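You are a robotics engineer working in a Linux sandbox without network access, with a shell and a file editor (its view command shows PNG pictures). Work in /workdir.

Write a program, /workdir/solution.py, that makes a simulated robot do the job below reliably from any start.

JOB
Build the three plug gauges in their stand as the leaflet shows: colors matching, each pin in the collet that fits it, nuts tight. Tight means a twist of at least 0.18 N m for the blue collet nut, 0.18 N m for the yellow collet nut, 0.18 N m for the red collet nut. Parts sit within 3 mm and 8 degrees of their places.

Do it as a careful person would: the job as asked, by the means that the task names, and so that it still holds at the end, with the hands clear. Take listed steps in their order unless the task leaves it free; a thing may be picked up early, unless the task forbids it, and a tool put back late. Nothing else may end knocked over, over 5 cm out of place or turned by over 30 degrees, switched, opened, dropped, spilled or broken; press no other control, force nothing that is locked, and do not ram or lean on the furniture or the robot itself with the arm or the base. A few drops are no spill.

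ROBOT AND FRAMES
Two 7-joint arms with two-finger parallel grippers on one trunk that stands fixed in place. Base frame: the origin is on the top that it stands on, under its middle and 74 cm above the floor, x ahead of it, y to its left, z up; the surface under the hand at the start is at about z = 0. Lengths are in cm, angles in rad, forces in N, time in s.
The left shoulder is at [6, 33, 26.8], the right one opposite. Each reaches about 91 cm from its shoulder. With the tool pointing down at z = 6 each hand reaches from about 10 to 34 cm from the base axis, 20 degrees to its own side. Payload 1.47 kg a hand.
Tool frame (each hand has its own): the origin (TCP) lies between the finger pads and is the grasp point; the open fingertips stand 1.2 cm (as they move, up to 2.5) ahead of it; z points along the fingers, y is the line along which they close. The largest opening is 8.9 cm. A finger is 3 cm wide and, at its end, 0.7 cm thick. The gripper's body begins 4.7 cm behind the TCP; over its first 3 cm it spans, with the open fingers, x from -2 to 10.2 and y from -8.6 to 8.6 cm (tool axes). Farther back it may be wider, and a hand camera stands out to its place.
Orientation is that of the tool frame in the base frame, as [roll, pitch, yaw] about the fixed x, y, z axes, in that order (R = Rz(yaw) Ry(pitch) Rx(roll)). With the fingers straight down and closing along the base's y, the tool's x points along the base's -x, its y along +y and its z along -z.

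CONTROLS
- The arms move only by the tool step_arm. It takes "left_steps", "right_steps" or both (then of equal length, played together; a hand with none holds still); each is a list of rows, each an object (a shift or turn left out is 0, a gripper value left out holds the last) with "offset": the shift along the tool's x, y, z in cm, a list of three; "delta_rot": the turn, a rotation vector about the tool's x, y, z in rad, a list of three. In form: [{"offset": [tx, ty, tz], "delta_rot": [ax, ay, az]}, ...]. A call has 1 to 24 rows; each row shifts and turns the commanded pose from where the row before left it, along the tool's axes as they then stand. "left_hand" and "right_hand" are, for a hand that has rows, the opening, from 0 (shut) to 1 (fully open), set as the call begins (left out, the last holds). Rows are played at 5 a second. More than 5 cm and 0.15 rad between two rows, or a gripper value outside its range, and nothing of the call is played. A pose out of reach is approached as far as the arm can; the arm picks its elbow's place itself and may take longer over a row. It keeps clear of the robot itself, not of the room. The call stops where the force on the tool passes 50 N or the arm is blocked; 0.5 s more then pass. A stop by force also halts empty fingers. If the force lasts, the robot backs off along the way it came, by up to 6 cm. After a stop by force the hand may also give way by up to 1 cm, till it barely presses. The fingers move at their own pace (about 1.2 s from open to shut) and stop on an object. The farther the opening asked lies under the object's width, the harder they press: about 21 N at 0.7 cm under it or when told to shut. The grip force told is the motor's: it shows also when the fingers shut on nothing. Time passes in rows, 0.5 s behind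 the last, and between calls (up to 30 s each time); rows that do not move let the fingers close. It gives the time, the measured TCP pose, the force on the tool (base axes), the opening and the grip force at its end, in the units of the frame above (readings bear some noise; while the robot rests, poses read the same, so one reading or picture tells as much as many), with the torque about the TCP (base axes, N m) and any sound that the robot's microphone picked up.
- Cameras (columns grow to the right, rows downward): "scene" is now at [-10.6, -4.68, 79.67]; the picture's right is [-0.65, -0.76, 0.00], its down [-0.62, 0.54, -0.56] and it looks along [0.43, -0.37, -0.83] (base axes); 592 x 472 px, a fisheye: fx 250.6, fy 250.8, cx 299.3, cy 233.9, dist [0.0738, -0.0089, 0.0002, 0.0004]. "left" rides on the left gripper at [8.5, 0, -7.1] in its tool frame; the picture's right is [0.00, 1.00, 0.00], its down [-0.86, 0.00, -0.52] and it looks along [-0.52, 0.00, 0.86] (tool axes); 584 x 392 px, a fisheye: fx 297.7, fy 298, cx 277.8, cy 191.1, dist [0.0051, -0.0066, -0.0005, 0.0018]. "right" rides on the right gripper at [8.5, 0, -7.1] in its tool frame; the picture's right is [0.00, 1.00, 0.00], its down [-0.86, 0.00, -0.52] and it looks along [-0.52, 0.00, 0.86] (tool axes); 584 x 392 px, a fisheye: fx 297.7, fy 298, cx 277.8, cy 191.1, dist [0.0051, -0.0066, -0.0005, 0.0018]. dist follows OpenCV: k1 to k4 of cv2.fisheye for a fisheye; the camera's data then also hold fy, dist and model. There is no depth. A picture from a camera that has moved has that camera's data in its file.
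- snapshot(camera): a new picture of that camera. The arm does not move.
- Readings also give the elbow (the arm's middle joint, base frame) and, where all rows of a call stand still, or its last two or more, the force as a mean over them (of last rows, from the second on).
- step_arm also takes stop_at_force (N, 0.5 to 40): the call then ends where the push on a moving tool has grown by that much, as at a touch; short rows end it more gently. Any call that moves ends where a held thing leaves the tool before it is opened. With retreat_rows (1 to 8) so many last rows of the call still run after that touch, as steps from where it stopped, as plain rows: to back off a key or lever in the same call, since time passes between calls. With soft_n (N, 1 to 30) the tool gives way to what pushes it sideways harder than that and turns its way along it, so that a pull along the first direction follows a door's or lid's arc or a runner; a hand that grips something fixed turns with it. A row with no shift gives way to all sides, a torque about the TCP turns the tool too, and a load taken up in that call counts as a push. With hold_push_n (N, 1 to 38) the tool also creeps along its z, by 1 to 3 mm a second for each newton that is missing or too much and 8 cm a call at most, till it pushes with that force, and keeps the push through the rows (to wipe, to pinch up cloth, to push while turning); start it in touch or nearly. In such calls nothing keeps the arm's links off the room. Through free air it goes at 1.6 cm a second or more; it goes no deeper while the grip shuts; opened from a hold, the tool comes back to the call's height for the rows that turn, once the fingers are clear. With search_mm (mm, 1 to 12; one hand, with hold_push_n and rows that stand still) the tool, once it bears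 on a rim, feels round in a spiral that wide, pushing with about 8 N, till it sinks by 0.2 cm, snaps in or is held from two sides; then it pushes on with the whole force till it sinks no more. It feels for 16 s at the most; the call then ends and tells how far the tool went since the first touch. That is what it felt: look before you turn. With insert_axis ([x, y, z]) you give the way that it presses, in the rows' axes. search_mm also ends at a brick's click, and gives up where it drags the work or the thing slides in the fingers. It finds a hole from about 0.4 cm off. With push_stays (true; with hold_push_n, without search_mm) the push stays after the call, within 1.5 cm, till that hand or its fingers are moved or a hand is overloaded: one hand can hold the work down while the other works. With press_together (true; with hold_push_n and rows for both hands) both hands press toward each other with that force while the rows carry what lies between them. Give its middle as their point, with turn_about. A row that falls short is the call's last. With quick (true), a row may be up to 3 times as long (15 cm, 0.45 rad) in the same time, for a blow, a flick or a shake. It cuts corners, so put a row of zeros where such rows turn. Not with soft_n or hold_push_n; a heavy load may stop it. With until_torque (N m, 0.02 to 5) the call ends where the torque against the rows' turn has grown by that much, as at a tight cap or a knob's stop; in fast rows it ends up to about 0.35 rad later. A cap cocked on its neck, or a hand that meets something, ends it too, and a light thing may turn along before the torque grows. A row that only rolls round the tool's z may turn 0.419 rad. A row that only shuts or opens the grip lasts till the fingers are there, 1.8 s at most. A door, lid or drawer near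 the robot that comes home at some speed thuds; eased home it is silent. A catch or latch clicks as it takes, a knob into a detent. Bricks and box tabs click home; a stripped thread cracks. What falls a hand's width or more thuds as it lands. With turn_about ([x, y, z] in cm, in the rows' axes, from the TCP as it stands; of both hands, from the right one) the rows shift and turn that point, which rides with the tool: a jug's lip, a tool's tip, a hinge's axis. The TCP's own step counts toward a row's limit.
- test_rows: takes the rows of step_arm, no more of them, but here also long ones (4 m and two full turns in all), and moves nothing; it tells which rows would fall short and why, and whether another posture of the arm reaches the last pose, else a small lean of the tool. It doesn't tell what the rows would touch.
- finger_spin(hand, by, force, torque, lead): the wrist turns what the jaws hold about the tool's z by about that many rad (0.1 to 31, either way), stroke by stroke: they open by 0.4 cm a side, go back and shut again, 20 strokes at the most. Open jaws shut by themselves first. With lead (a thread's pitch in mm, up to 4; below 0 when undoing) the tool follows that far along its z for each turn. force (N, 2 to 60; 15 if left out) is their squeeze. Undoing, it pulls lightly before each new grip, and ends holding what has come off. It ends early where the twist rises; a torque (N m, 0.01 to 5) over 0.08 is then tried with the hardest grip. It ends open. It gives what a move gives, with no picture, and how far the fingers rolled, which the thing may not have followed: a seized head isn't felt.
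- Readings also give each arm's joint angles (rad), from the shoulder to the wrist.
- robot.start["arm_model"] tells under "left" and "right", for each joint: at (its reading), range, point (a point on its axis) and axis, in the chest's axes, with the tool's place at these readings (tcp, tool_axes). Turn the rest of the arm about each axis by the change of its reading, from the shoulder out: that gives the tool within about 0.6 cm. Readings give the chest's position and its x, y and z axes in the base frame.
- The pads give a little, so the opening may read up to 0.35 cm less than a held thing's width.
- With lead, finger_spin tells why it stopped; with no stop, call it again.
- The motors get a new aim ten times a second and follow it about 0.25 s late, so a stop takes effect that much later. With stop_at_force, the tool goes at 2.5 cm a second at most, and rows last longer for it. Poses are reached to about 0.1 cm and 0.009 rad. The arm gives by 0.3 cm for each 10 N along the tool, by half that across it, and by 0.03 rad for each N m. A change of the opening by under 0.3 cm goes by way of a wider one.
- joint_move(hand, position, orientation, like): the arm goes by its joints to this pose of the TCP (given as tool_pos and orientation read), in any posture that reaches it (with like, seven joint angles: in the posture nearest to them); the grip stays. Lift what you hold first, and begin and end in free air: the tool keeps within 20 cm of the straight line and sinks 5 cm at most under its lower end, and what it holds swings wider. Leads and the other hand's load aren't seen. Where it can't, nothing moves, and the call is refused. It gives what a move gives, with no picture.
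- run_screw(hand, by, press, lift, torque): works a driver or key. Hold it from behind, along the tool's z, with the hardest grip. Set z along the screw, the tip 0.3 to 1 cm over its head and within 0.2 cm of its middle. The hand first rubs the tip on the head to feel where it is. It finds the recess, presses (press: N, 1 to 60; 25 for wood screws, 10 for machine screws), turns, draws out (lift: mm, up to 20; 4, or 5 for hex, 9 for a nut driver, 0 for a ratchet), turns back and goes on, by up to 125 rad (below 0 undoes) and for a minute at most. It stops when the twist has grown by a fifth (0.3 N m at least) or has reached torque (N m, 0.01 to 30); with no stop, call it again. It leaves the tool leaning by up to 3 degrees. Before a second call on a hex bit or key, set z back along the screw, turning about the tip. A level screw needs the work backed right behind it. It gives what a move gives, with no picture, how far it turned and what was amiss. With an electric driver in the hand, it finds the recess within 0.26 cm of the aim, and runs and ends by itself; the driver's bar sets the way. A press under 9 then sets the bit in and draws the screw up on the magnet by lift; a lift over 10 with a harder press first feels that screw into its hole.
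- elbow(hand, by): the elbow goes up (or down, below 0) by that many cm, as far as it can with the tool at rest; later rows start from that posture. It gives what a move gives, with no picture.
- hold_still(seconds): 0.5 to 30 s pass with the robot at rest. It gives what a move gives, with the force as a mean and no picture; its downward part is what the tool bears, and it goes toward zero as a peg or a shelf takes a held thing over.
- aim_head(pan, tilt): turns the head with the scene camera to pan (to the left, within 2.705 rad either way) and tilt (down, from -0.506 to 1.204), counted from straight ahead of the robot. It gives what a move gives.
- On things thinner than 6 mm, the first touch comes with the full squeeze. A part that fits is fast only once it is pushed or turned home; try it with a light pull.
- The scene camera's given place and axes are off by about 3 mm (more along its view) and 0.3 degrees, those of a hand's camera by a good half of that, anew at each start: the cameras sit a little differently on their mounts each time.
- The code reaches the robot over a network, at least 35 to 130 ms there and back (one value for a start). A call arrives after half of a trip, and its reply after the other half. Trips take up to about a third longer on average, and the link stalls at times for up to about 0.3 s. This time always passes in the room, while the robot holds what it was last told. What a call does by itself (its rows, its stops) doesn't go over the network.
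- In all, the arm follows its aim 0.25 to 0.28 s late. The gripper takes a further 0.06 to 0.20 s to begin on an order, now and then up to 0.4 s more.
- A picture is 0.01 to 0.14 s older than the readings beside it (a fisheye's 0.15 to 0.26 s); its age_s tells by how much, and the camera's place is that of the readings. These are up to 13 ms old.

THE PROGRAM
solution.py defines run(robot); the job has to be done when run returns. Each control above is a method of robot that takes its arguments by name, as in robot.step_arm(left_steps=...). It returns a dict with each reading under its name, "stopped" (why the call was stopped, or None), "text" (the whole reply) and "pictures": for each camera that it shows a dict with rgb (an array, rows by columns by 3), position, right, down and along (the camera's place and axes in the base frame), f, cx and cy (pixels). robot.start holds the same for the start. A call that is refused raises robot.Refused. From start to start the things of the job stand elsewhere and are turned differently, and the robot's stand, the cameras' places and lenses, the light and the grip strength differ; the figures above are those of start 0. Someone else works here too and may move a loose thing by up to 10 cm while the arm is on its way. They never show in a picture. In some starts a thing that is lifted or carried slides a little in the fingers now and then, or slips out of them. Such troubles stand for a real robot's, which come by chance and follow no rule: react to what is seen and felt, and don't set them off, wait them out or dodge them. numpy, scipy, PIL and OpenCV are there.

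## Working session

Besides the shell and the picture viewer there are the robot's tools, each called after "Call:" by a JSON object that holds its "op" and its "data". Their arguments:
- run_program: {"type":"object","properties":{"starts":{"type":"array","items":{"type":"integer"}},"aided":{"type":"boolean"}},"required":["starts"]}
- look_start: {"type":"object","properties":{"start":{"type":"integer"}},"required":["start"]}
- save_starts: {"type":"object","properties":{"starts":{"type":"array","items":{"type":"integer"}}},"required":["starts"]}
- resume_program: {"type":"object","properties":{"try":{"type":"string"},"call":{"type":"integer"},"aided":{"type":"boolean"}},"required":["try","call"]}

Start 0 reads:
t: 0.0
left_tool_pos: [45.38, -9.14, 26.9]
left_orientation: [-3.141, 0.0, -3.142]
left_ft_force: [1.2, 0.2, 1.7]
left_ft_torque: [0.0, 0.0, -0.02]
left_opening: 8.87
left_finger_force: 0.0
left_joint angles: [0.853, 0.349, -0.042, 1.471, 0.014, 1.321, -2.332]
left_elbow: [16.0, 21.74, 52.84]
right_tool_pos: [18.62, -71.01, 30.44]
right_orientation: [3.141, 0.0, -3.142]
right_ft_force: [0.7, 0.1, -0.8]
right_ft_torque: [0.02, -0.02, 0.0]
right_opening: 8.91
right_finger_force: 0.1
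right_joint angles: [-1.239, -0.265, -0.009, 2.098, -0.002, 1.311, 1.894]
right_elbow: [4.97, -30.43, 56.55]
chest position: [0.02, -0.01, 26.81]
chest axes: [[1.0, 0.0, 0.0], [0.0, 1.0, 0.0], [0.0, 0.0, 1.0]]
head pan, tilt: [-0.714, 0.972]
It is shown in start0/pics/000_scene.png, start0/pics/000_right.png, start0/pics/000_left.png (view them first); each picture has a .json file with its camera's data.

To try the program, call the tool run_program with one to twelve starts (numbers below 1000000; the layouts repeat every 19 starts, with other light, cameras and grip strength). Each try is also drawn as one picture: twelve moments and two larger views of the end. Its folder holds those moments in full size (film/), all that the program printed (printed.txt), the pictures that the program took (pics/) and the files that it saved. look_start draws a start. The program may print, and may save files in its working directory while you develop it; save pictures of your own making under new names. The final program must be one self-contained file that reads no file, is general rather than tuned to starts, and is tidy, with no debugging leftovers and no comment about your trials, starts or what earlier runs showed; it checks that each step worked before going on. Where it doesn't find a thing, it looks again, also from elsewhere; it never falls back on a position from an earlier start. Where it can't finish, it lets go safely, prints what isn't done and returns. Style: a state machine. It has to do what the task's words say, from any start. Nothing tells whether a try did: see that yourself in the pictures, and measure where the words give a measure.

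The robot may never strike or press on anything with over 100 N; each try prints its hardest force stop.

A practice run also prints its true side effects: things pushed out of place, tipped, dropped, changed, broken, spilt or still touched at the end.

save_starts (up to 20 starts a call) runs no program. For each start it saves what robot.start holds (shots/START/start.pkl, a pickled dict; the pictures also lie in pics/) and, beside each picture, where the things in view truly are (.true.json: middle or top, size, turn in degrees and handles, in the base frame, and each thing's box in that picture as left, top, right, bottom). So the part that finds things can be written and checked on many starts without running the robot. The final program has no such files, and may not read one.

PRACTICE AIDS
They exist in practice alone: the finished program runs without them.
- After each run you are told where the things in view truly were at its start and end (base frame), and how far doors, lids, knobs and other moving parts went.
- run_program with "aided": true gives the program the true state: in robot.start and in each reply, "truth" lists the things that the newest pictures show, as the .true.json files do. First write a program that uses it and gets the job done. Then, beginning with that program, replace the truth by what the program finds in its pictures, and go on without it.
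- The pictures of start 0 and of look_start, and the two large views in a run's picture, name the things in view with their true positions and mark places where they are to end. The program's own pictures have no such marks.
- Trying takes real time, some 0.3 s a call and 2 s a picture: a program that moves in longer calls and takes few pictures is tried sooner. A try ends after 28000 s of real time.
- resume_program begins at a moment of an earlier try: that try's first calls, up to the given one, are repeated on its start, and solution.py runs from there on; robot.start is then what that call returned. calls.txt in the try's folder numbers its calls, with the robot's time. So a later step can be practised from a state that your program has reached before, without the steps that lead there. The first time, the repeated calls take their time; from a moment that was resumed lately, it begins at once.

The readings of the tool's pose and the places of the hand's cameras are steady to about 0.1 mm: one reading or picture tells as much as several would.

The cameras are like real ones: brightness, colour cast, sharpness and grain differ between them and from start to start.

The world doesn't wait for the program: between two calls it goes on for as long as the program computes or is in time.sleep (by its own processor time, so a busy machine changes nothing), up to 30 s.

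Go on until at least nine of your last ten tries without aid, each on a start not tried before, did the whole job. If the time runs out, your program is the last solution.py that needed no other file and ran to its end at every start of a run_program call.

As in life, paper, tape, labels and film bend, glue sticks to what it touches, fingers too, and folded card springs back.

```bash
cd /workdir; ls -laR . | head -50; cat start0/pics/*.json; nproc; python3 -c "import cv2, scipy, numpy; print(cv2.__version__, scipy.__version__, numpy.__version__)"
```

```text
.:
total 16
drwxr-xr-x  4 agent agent 4096 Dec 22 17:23 .
drwxr-xr-x 22 root  root  4096 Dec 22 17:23 ..
drwxr-xr-x  2 agent agent 4096 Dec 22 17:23 pics
drwxr-xr-x  3 agent agent 4096 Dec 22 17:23 start0

./pics:
total 8
drwxr-xr-x 2 agent agent 4096 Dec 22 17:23 .
drwxr-xr-x 4 agent agent 4096 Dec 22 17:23 ..

./start0:
total 12
drwxr-xr-x 3 agent agent 4096 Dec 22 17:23 .
drwxr-xr-x 4 agent agent 4096 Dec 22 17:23 ..
drwxr-xr-x 2 agent agent 4096 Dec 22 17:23 pics

./start0/pics:
total 896
drwxr-xr-x 2 agent agent   4096 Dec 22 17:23 .
drwxr-xr-x 3 agent agent   4096 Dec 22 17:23 ..
-rw-r--r-- 1 agent agent    265 Jan  1  1970 000_left.json
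-rw-r--r-- 1 agent agent 283113 Jan  1  1970 000_left.png
-rw-r--r-- 1 agent agent    270 Jan  1  1970 000_right.json
-rw-r--r-- 1 agent agent 272850 Jan  1  1970 000_right.png
-rw-r--r-- 1 agent agent    272 Jan  1  1970 000_scene.json
-rw-r--r-- 1 agent agent 332893 Jan  1  1970 000_scene.png
{"position": [36.87, -9.12, 33.94], "right": [-0.0004, 1.0, -0.0], "down": [0.8566, 0.0004, 0.516], "along": [0.516, 0.0002, -0.8566], "f": 297.7, "cx": 277.8, "cy": 191.1, "fy": 298.0, "dist": [0.0051, -0.0066, -0.0005, 0.0018], "model": "fisheye", "age_s": 0.212}{"position": [10.06, -71.01, 37.58], "right": [-0.0004, 1.0, 0.0002], "down": [0.8566, 0.0003, 0.5159], "along": [0.5159, 0.0004, -0.8566], "f": 297.7, "cx": 277.8, "cy": 191.1, "fy": 298.0, "dist": [0.0051, -0.0066, -0.0005, 0.0018], "model": "fisheye", "age_s": 0.177}{"position": [-10.6, -4.68, 79.67], "right": [-0.6542, -0.7563, 0.0], "down": [-0.6244, 0.5402, -0.5642], "along": [0.4267, -0.3691, -0.8257], "f": 250.6, "cx": 299.3, "cy": 233.9, "fy": 250.8, "dist": [0.0738, -0.0089, 0.0002, 0.0004], "model": "fisheye", "age_s": 0.214}2
4.12.0 1.16.1 2.3.5
```

View /workdir/start0/pics/000_scene.png

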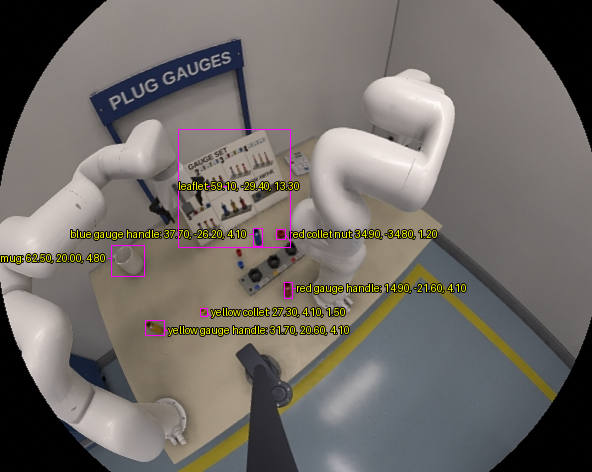

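View /workdir/start0/pics/000_right.png

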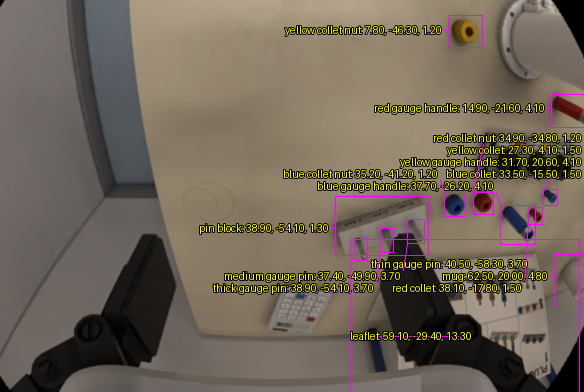

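View /workdir/start0/pics/000_left.png

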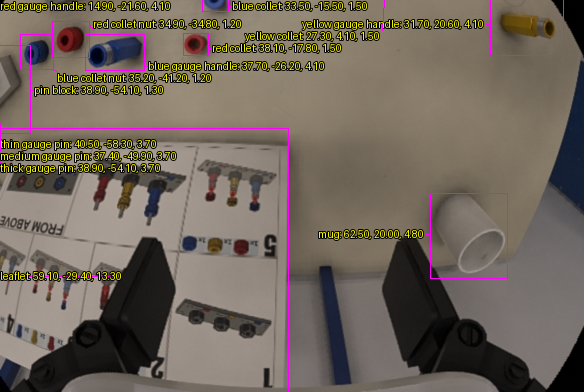

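Call:
{"op": "save_starts", "data": {"starts": [0,1,2,3,4,5,6,7,8,9,10,11,12,13,14,15,16,17,18]}}

```text
shots/0: start.pkl, pics/000_scene.true.json, pics/000_right.true.json, pics/000_left.true.json
shots/1: start.pkl, pics/000_scene.true.json, pics/000_right.true.json, pics/000_left.true.json
shots/2: start.pkl, pics/000_scene.true.json, pics/000_right.true.json, pics/000_left.true.json
shots/3: start.pkl, pics/000_scene.true.json, pics/000_right.true.json, pics/000_left.true.json
shots/4: start.pkl, pics/000_scene.true.json, pics/000_right.true.json, pics/000_left.true.json
shots/5: start.pkl, pics/000_scene.true.json, pics/000_right.true.json, pics/000_left.true.json
shots/6: start.pkl, pics/000_scene.true.json, pics/000_right.true.json, pics/000_left.true.json
shots/7: start.pkl, pics/000_scene.true.json, pics/000_right.true.json, pics/000_left.true.json
shots/8: start.pkl, pics/000_scene.true.json, pics/000_right.true.json, pics/000_left.true.json
shots/9: start.pkl, pics/000_scene.true.json, pics/000_right.true.json, pics/000_left.true.json
shots/10: start.pkl, pics/000_scene.true.json, pics/000_right.true.json, pics/000_left.true.json
shots/11: start.pkl, pics/000_scene.true.json, pics/000_right.true.json, pics/000_left.true.json
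shots/12: start.pkl, pics/000_scene.true.json, pics/000_right.true.json, pics/000_left.true.json
shots/13: start.pkl, pics/000_scene.true.json, pics/000_right.true.json, pics/000_left.true.json
shots/14: start.pkl, pics/000_scene.true.json, pics/000_right.true.json, pics/000_left.true.json
shots/15: start.pkl, pics/000_scene.true.json, pics/000_right.true.json, pics/000_left.true.json
shots/16: start.pkl, pics/000_scene.true.json, pics/000_right.true.json, pics/000_left.true.json
shots/17: start.pkl, pics/000_scene.true.json, pics/000_right.true.json, pics/000_left.true.json
shots/18: start.pkl, pics/000_scene.true.json, pics/000_right.true.json, pics/000_left.true.json
```

```bash
cd /workdir; ls -R shots/0; cat shots/0/pics/*.true.json; python3 -c "
import pickle
d=pickle.load(open('shots/0/start.pkl','rb'))
for k,v in d.items():
    if k=='pictures':
        for c,p in v.items(): print(c,{a:(b if a!='rgb' else b.shape) for a,b in p.items()})
    else: print(k,repr(v))
"
```

```text
shots/0:
pics
start.pkl

shots/0/pics:
000_left.json
000_left.png
000_left.true.json
000_right.json
000_right.png
000_right.true.json
000_scene.json
000_scene.png
000_scene.true.json
{"time_s": 0.0, "things": [{"name": "blue gauge handle", "centre": [37.7, -26.2, 4.1], "size": [2.4, 2.8, 8.2], "yaw": -108.0, "tilt": 0, "foot_top_z": [0.0, 8.2], "box": [85, 34, 144, 70]}, {"name": "blue collet", "centre": [33.5, -15.5, 1.5], "size": [2.1, 2.1, 2.9], "yaw": -8.0, "tilt": 0, "foot_top_z": [0.0, 2.9], "box": [202, -12, 228, 11]}, {"name": "thin gauge pin", "centre": [40.5, -58.3, 3.7], "size": [0.8, 0.8, 6.4], "yaw": -70.0, "tilt": 0, "foot_top_z": [0.5, 6.9], "box": [-46, 107, -24, 123]}, {"name": "yellow gauge handle", "centre": [31.7, 20.6, 4.1], "size": [2.4, 2.8, 8.2], "yaw": 147.0, "tilt":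 0, "foot_top_z": [0.0, 8.2], "box": [490, -6, 563, 55]}, {"name": "yellow collet", "centre": [27.3, 4.1, 1.5], "size": [2.1, 2.1, 2.9], "yaw": 16.0, "tilt": 0, "foot_top_z": [0.0, 2.9], "box": [386, -59, 421, -30]}, {"name": "medium gauge pin", "centre": [37.4, -49.9, 3.7], "size": [1.0, 1.0, 6.4], "yaw": -70.0, "tilt": 0, "foot_top_z": [0.5, 6.9], "box": [-28, 77, -1, 95]}, {"name": "red gauge handle", "centre": [14.9, -21.6, 4.1], "size": [2.4, 2.8, 8.2], "yaw": -127.0, "tilt": 0, "foot_top_z": [0.0, 8.2], "box": [145, -138, 182, -117]}, {"name": "red collet", "centre": [38.1, -17.8, 1.5], "size": [2.1, 2.1, 2.9], "yaw": 43.0, "tilt": 0, "foot_top_z": [0.0, 2.9], "box": [183, 33, 208, 55]}, {"name": "thick gauge pin", "centre": [38.9, -54.1, 3.7], "size": [1.2, 1.2, 6.4], "yaw": -70.0, "tilt": 0, "foot_top_z": [0.5, 6.9], "box": [-39, 91, -13, 111]}, {"name": "blue collet nut", "centre": [35.2, -41.2, 1.2], "size": [3.2, 3.2, 2.3], "yaw": 55.0, "tilt": 0, "foot_top_z": [0.0, 2.3], "box": [20, 34, 53, 69]}, {"name": "yellow collet nut", "centre": [7.8, -46.3, 1.2], "size": [3.2, 3.2, 2.3], "yaw": 36.0, "tilt": 0, "foot_top_z": [0.0, 2.3]}, {"name": "red collet nut", "centre": [34.9, -34.8, 1.2], "size": [3.2, 3.2, 2.3], "yaw": -89.0, "tilt": 0, "foot_top_z": [0.0, 2.3], "box": [52, 21, 89, 57]}, {"name": "leaflet", "centre": [59.1, -29.4, 13.3], "size": [42.0, 19.3, 26.5], "yaw": -93.0, "tilt": 0, "foot_top_z": [0.0, 26.5], "box": [-55, 128, 288, 419]}, {"name": "pin block", "centre": [38.9, -54.1, 1.3], "size": [14.4, 5.0, 2.6], "yaw": -70.0, "tilt": 0, "foot_top_z": [0.0, 2.6], "box": [-38, 45, 30, 133]}, {"name": "mug", "centre": [62.5, 20.0, 4.8], "size": [11.6, 7.8, 9.5], "yaw": 50.0, "tilt": 0, "foot_top_z": [0.0, 9.5], "handles": [[65.9, 24.1, 5.6]], "box": [430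, 193, 507, 278]}]}{"time_s": 0.0, "things": [{"name": "blue gauge handle", "centre": [37.7, -26.2, 4.1], "size": [2.4, 2.8, 8.2], "yaw": -108.0, "tilt": 0, "foot_top_z": [0.0, 8.2], "box": [500, 205, 535, 244]}, {"name": "blue collet", "centre": [33.5, -15.5, 1.5], "size": [2.1, 2.1, 2.9], "yaw": -8.0, "tilt": 0, "foot_top_z": [0.0, 2.9], "box": [543, 189, 557, 205]}, {"name": "thin gauge pin", "centre": [40.5, -58.3, 3.7], "size": [0.8, 0.8, 6.4], "yaw": -70.0, "tilt": 0, "foot_top_z": [0.5, 6.9], "box": [354, 237, 367, 260]}, {"name": "yellow gauge handle", "centre": [31.7, 20.6, 4.1], "size": [2.4, 2.8, 8.2], "yaw": 147.0, "tilt": 0, "foot_top_z": [0.0, 8.2], "box": [612, 182, 615, 193]}, {"name": "yellow collet", "centre": [27.3, 4.1, 1.5], "size": [2.1, 2.1, 2.9], "yaw": 16.0, "tilt": 0, "foot_top_z": [0.0, 2.9], "box": [594, 166, 606, 179]}, {"name": "medium gauge pin", "centre": [37.4, -49.9, 3.7], "size": [1.0, 1.0, 6.4], "yaw": -70.0, "tilt": 0, "foot_top_z": [0.5, 6.9], "box": [407, 219, 424, 243]}, {"name": "red gauge handle", "centre": [14.9, -21.6, 4.1], "size": [2.4, 2.8, 8.2], "yaw": -127.0, "tilt": 0, "foot_top_z": [0.0, 8.2], "box": [551, 94, 593, 127]}, {"name": "red collet", "centre": [38.1, -17.8, 1.5], "size": [2.1, 2.1, 2.9], "yaw": 43.0, "tilt": 0, "foot_top_z": [0.0, 2.9], "box": [528, 207, 542, 224]}, {"name": "thick gauge pin", "centre": [38.9, -54.1, 3.7], "size": [1.2, 1.2, 6.4], "yaw": -70.0, "tilt": 0, "foot_top_z": [0.5, 6.9], "box": [380, 228, 393, 252]}, {"name": "blue collet nut", "centre": [35.2, -41.2, 1.2], "size": [3.2, 3.2, 2.3], "yaw": 55.0, "tilt": 0, "foot_top_z": [0.0, 2.3], "box": [444, 193, 465, 216]}, {"name": "yellow collet nut", "centre": [7.8, -46.3, 1.2], "size": [3.2, 3.2, 2.3], "yaw": 36.0, "tilt": 0, "foot_top_z": [0.0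, 2.3], "box": [448, 15, 482, 47]}, {"name": "red collet nut", "centre": [34.9, -34.8, 1.2], "size": [3.2, 3.2, 2.3], "yaw": -89.0, "tilt": 0, "foot_top_z": [0.0, 2.3], "box": [473, 192, 493, 214]}, {"name": "leaflet", "centre": [59.1, -29.4, 13.3], "size": [42.0, 19.3, 26.5], "yaw": -93.0, "tilt": 0, "foot_top_z": [0.0, 26.5], "box": [350, 239, 579, 433]}, {"name": "pin block", "centre": [38.9, -54.1, 1.3], "size": [14.4, 5.0, 2.6], "yaw": -70.0, "tilt": 0, "foot_top_z": [0.0, 2.6], "box": [335, 196, 428, 255]}, {"name": "mug", "centre": [62.5, 20.0, 4.8], "size": [11.6, 7.8, 9.5], "yaw": 50.0, "tilt": 0, "foot_top_z": [0.0, 9.5], "handles": [[65.9, 24.1, 5.6]], "box": [554, 254, 596, 307]}]}{"time_s": 0.0, "things": [{"name": "blue gauge handle", "centre": [37.7, -26.2, 4.1], "size": [2.4, 2.8, 8.2], "yaw": -108.0, "tilt": 0, "foot_top_z": [0.0, 8.2], "box": [253, 228, 262, 246]}, {"name": "blue collet", "centre": [33.5, -15.5, 1.5], "size": [2.1, 2.1, 2.9], "yaw": -8.0, "tilt": 0, "foot_top_z": [0.0, 2.9]}, {"name": "thin gauge pin", "centre": [40.5, -58.3, 3.7], "size": [0.8, 0.8, 6.4], "yaw": -70.0, "tilt": 0, "foot_top_z": [0.5, 6.9]}, {"name": "yellow gauge handle", "centre": [31.7, 20.6, 4.1], "size": [2.4, 2.8, 8.2], "yaw": 147.0, "tilt": 0, "foot_top_z": [0.0, 8.2], "box": [145, 320, 164, 335]}, {"name": "yellow collet", "centre": [27.3, 4.1, 1.5], "size": [2.1, 2.1, 2.9], "yaw": 16.0, "tilt": 0, "foot_top_z": [0.0, 2.9], "box": [200, 308, 207, 316]}, {"name": "medium gauge pin", "centre": [37.4, -49.9, 3.7], "size": [1.0, 1.0, 6.4], "yaw": -70.0, "tilt": 0, "foot_top_z": [0.5, 6.9]}, {"name": "red gauge handle", "centre": [14.9, -21.6, 4.1], "size": [2.4, 2.8, 8.2], "yaw": -127.0, "tilt": 0, "foot_top_z": [0.0, 8.2], "box": [284, 282, 292, 298]}, {"name": "red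 collet", "centre": [38.1, -17.8, 1.5], "size": [2.1, 2.1, 2.9], "yaw": 43.0, "tilt": 0, "foot_top_z": [0.0, 2.9]}, {"name": "thick gauge pin", "centre": [38.9, -54.1, 3.7], "size": [1.2, 1.2, 6.4], "yaw": -70.0, "tilt": 0, "foot_top_z": [0.5, 6.9]}, {"name": "blue collet nut", "centre": [35.2, -41.2, 1.2], "size": [3.2, 3.2, 2.3], "yaw": 55.0, "tilt": 0, "foot_top_z": [0.0, 2.3]}, {"name": "yellow collet nut", "centre": [7.8, -46.3, 1.2], "size": [3.2, 3.2, 2.3], "yaw": 36.0, "tilt": 0, "foot_top_z": [0.0, 2.3]}, {"name": "red collet nut", "centre": [34.9, -34.8, 1.2], "size": [3.2, 3.2, 2.3], "yaw": -89.0, "tilt": 0, "foot_top_z": [0.0, 2.3], "box": [276, 229, 285, 239]}, {"name": "leaflet", "centre": [59.1, -29.4, 13.3], "size": [42.0, 19.3, 26.5], "yaw": -93.0, "tilt": 0, "foot_top_z": [0.0, 26.5], "box": [178, 129, 290, 247]}, {"name": "pin block", "centre": [38.9, -54.1, 1.3], "size": [14.4, 5.0, 2.6], "yaw": -70.0, "tilt": 0, "foot_top_z": [0.0, 2.6]}, {"name": "mug", "centre": [62.5, 20.0, 4.8], "size": [11.6, 7.8, 9.5], "yaw": 50.0, "tilt": 0, "foot_top_z": [0.0, 9.5], "handles": [[65.9, 24.1, 5.6]], "box": [111, 245, 144, 276]}]}stopped None
text 't: 0.0\nleft_tool_pos: [45.38, -9.14, 26.9]\nleft_orientation: [-3.141, 0.0, -3.142]\nleft_ft_force: [1.2, 0.2, 1.7]\nleft_ft_torque: [0.0, 0.0, -0.02]\nleft_opening: 8.87\nleft_finger_force: 0.0\nleft_joint angles: [0.853, 0.349, -0.042, 1.471, 0.014, 1.321, -2.332]\nleft_elbow: [16.0, 21.74, 52.84]\nright_tool_pos: [18.62, -71.01, 30.44]\nright_orientation: [3.141, 0.0, -3.142]\nright_ft_force: [0.7, 0.1, -0.8]\nright_ft_torque: [0.02, -0.02, 0.0]\nright_opening: 8.91\nright_finger_force: 0.1\nright_joint angles: [-1.239, -0.265, -0.009, 2.098, -0.002, 1.311, 1.894]\nright_elbow: [4.97, -30.43, 56.55]\nchest position: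 [0.02, -0.01, 26.81]\nchest axes: [[1.0, 0.0, 0.0], [0.0, 1.0, 0.0], [0.0, 0.0, 1.0]]\nhead pan, tilt: [-0.714, 0.972]'
t 0.0
left_tool_pos [45.38, -9.14, 26.9]
left_orientation [-3.141, 0.0, -3.142]
left_ft_force [1.2, 0.2, 1.7]
left_ft_torque [0.0, 0.0, -0.02]
left_opening 8.87
left_finger_force 0.0
left_joint angles [0.853, 0.349, -0.042, 1.471, 0.014, 1.321, -2.332]
left_elbow [16.0, 21.74, 52.84]
right_tool_pos [18.62, -71.01, 30.44]
right_orientation [3.141, 0.0, -3.142]
right_ft_force [0.7, 0.1, -0.8]
right_ft_torque [0.02, -0.02, 0.0]
right_opening 8.91
right_finger_force 0.1
right_joint angles [-1.239, -0.265, -0.009, 2.098, -0.002, 1.311, 1.894]
right_elbow [4.97, -30.43, 56.55]
chest position [0.02, -0.01, 26.81]
chest axes [[1.0, 0.0, 0.0], [0.0, 1.0, 0.0], [0.0, 0.0, 1.0]]
head pan, tilt [-0.714, 0.972]
scene {'position': array([-10.6 ,  -4.68,  79.67]), 'right': array([-0.6542, -0.7563,  0.    ]), 'down': array([-0.6244,  0.5402, -0.5642]), 'along': array([ 0.4267, -0.3691, -0.8257]), 'f': 250.6, 'cx': 299.3, 'cy': 233.9, 'fy': 250.8, 'dist': array([ 0.0738, -0.0089,  0.0002,  0.0004]), 'model': 'fisheye', 'age_s': 0.214, 'rgb': (472, 592, 3)}
right {'position': array([ 10.06, -71.01,  37.58]), 'right': array([-4.e-04,  1.e+00,  2.e-04]), 'down': array([8.566e-01, 3.000e-04, 5.159e-01]), 'along': array([ 5.159e-01,  4.000e-04, -8.566e-01]), 'f': 297.7, 'cx': 277.8, 'cy': 191.1, 'fy': 298.0, 'dist': array([ 0.0051, -0.0066, -0.0005,  0.0018]), 'model': 'fisheye', 'age_s': 0.177, 'rgb': (392, 584, 3)}
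left {'position': array([36.87, -9.12, 33.94]), 'right': array([-4.e-04,  1.e+00, -0.e+00]), 'down': array([8.566e-01, 4.000e-04, 5.160e-01]), 'along': array([ 5.160e-01,  2.000e-04, -8.566e-01]), 'f': 297.7, 'cx': 277.8, 'cy': 191.1, 'fy': 298.0, 'dist': array([ 0.0051, -0.0066, -0.0005,  0.0018]), 'model': 'fisheye', 'age_s': 0.212, 'rgb': (392, 584, 3)}
arm_model {'left': {'at': [0.85259, 0.34976, -0.04119, 1.47131, 0.01466, 1.32069, -2.33141], 'range': [[-3.05433, 3.05433], [-2.02458, 2.05949], [-3.05433, 3.05433], [-0.05236, 3.15905], [-3.05433, 3.05433], [-1.65806, 3.10669], [-3.05433, 3.05433]], 'point': [[6.0, 33.0, 0.0], [6.0, 33.0, 0.0], [12.61, 25.44, 27.53], [16.01, 21.87, 25.73], [40.12, -3.64, 24.77], [40.12, -3.64, 24.77], [45.36, -9.14, 15.07]], 'axis': [[0.0, 0.0, -1.0], [0.753, 0.658, 0.0], [-0.2254, 0.258, -0.9395], [0.7269, 0.6866, 0.0141], [-0.6679, 0.702, 0.2473], [0.7245, 0.6893, 0.0], [-0.0001, 0.0001, 1.0]], 'slides': [False, False, False, False, False, False, False], 'tcp': [45.37, -9.15, 0.09], 'tool_axes': [[-1.0, 0.0001, -0.0001], [0.0001, 1.0, -0.0001], [0.0001, -0.0001, -1.0]]}, 'right': {'at': [-1.23936, -0.26616, -0.00925, 2.09701, -0.00262, 1.31074, 1.89386], 'range': [[-3.05433, 3.05433], [-2.02458, 2.05949], [-3.05433, 3.05433], [-0.05236, 3.15905], [-3.05433, 3.05433], [-1.65806, 3.10669], [-3.05433, 3.05433]], 'point': [[6.0, -33.0, 0.0], [6.0, -33.0, 0.0], [3.49, -25.71, 28.27], [5.09, -30.52, 29.65], [16.21, -63.8, 28.33], [16.21, -63.8, 28.33], [18.63, -71.01, 18.63]], 'axis': [[0.0, 0.0, 1.0], [0.9456, 0.3253, 0.0], [-0.0856, 0.2487, 0.9648], [0.9485, 0.3168, 0.0025], [0.3068, -0.9164, -0.2572], [0.9483, 0.3175, -0.0001], [0.0, 0.0, -1.0]], 'slides': [False, False, False, False, False, False, False], 'tcp': [18.63, -71.01, 3.65],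 'tool_axes': [[-1.0, 0.0001, 0.0], [0.0001, 1.0, 0.0], [0.0, 0.0, -1.0]]}}
```

Call:
{"op": "look_start", "data": {"start": 1}}

```text
t: 0.0
left_tool_pos: [37.15, 12.4, 35.29]
left_orientation: [3.141, 0.0, -3.142]
left_ft_force: [0.6, -0.2, 0.7]
left_ft_torque: [-0.01, 0.0, 0.02]
left_opening: 8.9
left_finger_force: 0.1
left_joint angles: [0.935, -0.368, -0.281, 2.033, -0.101, 1.464, -2.459]
left_elbow: [3.64, 38.67, 56.01]
right_tool_pos: [36.5, -14.16, 33.9]
right_orientation: [-3.142, 0.0, -3.142]
right_ft_force: [0.3, -1.0, -0.1]
right_ft_torque: [0.01, -0.02, 0.02]
right_opening: 8.88
right_finger_force: 0.0
right_joint angles: [1.049, -0.447, -0.389, 2.117, -0.166, 1.443, -2.424]
right_elbow: [3.64, -41.34, 55.18]
chest position: [-0.01, -0.01, 26.81]
chest axes: [[1.0, 0.0004, 0.0], [-0.0004, 1.0, 0.0], [0.0, 0.0, 1.0]]
head pan, tilt: [-0.546, 1.201]
pictures: runs/002_start1/pics/000_scene.png, runs/002_start1/pics/000_right.png, runs/002_start1/pics/000_left.png
```

```bash
cd /workdir; mkdir -p tmp; python3 -c "
import pickle,cv2,numpy as np
for grp in range(4):
  rows=[]
  for s in range(grp*5,min(19,grp*5+5)):
    d=pickle.load(open(f'shots/{s}/start.pkl','rb'))
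    ims=[]
    for c in ['scene','left','right']:
        im=d['pictures'][c]['rgb'][:,:,::-1]
        o=np.zeros((480,640,3),np.uint8); o[:im.shape[0],:im.shape[1]]=im[:480,:640]
        cv2.putText(o,f'{s} {c} {im.shape}',(5,20),0,0.6,(0,255,0),1)
        ims.append(o)
    rows.append(np.hstack(ims))
    print(s,d['left_tool_pos'],d['right_tool_pos'],d['head pan, tilt'],d['pictures']['scene']['position'],d['pictures']['scene']['f'],d['pictures']['left']['f'],d['pictures']['left'].get('model'),d['pictures']['scene'].get('model'), d['arm_model']['left']['point'][0], d['chest position'])
  cv2.imwrite(f'tmp/grp{grp}.png',np.vstack(rows))
"
```

```text
0 [45.38, -9.14, 26.9] [18.62, -71.01, 30.44] [-0.714, 0.972] [-10.6   -4.68  79.67] 250.6 297.7 fisheye fisheye [6.0, 33.0, 0.0] [0.02, -0.01, 26.81]
1 [37.15, 12.4, 35.29] [36.5, -14.16, 33.9] [-0.546, 1.201] [-11.22  -2.92  78.22] 250.6 297.7 fisheye fisheye [6.0, 33.0, 0.0] [-0.01, -0.01, 26.81]
2 [41.3, 20.89, 31.64] [43.18, -16.69, 30.07] [0.166, 1.066] [-9.56  1.07 79.03] 250.6 297.7 fisheye fisheye [6.0, 33.0, 0.0] [0.0, -0.01, 26.82]
3 [39.98, 23.32, 29.03] [38.41, -7.58, 29.72] [-0.501, 1.201] [-11.09  -2.69  78.22] 250.6 297.7 fisheye fisheye [6.0, 33.0, 0.0] [0.0, 0.0, 26.8]
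4 [33.95, 19.51, 35.62] [43.01, -17.12, 28.79] [0.208, 0.995] [-9.16  1.45 79.52] 250.6 297.7 fisheye fisheye [6.0, 33.0, 0.0] [0.01, 0.0, 26.79]
5 [37.61, 10.83, 32.12] [46.62, -27.34, 25.25] [0.03, 1.011] [-9.11  0.2  79.4 ] 250.6 297.7 fisheye fisheye [6.0, 33.0, 0.0] [-0.0, 0.02, 26.79]
6 [46.26, -1.1, 29.43] [35.49, -29.69, 34.62] [0.166, 0.71] [-7.67  1.39 81.72] 250.6 297.7 fisheye fisheye [6.0, 33.0, 0.0] [0.0, 0.02, 26.83]
7 [45.12, 34.23, 29.8] [38.75, -5.8, 31.51] [0.56, 1.201] [-11.27   2.97  78.22] 250.6 297.7 fisheye fisheye [6.0, 33.0, 0.0] [0.01, -0.01, 26.79]
8 [34.19, 19.07, 34.02] [36.56, -14.02, 33.76] [-0.037, 0.956] [-8.78 -0.26 79.79] 250.6 297.7 fisheye fisheye [6.0, 33.0, 0.0] [-0.0, 0.0, 26.79]
9 [44.02, 25.2, 29.42] [41.23, -21.04, 27.13] [0.033, 1.201] [-10.41   0.19  78.22] 250.6 297.7 fisheye fisheye [6.0, 33.0, 0.0] [-0.02, 0.01, 26.81]
10 [41.1, 21.25, 30.87] [37.83, -10.13, 34.85] [0.138, 0.784] [-7.94  1.12 81.12] 250.6 297.7 fisheye fisheye [6.0, 33.0, 0.0] [0.01, -0.0, 26.81]
11 [40.18, 22.95, 28.18] [38.03, -9.38, 30.56] [-0.178, 1.183] [-10.37  -1.01  78.31] 250.6 297.7 fisheye fisheye [6.0, 33.0, 0.0] [-0.0, 0.0, 26.81]
12 [45.14, 21.81, 26.47] [40.34, -22.65, 33.48] [0.344, 0.899] [-8.89  2.54 80.2 ] 250.6 297.7 fisheye fisheye [6.0, 33.0, 0.0] [0.02, 0.0, 26.79]
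13 [42.37, 50.3, 24.92] [46.26, -1.17, 31.8] [-0.225, 0.881] [-8.54 -1.7  80.34] 250.6 297.7 fisheye fisheye [6.0, 33.0, 0.0] [0.01, 0.0, 26.81]
14 [38.73, 48.93, 34.23] [38.6, 6.59, 35.54] [0.436, 0.984] [-9.6   2.98 79.59] 250.6 297.7 fisheye fisheye [6.0, 33.0, 0.0] [0.01, -0.01, 26.79]
15 [37.66, 35.01, 30.03] [38.88, -4.68, 32.36] [-0.012, 1.201] [-10.41  -0.08  78.22] 250.6 297.7 fisheye fisheye [6.0, 33.0, 0.0] [-0.02, -0.01, 26.82]
16 [46.26, -1.21, 30.81] [18.65, -71.0, 33.84] [-0.799, 1.201] [-12.1   -4.02  78.22] 250.6 297.7 fisheye fisheye [6.0, 33.0, 0.0] [-0.02, -0.02, 26.8]
17 [37.57, 11.06, 31.55] [49.32, -35.45, 29.23] [0.147, 1.157] [-10.16   0.85  78.46] 250.6 297.7 fisheye fisheye [6.0, 33.0, 0.0] [-0.01, -0.0, 26.81]
18 [34.93, 30.41, 35.89] [46.16, -3.44, 25.29] [0.52, 1.201] [-11.15   2.77  78.21] 250.6 297.7 fisheye fisheye [6.0, 33.0, 0.0] [-0.0, -0.0, 26.79]
```

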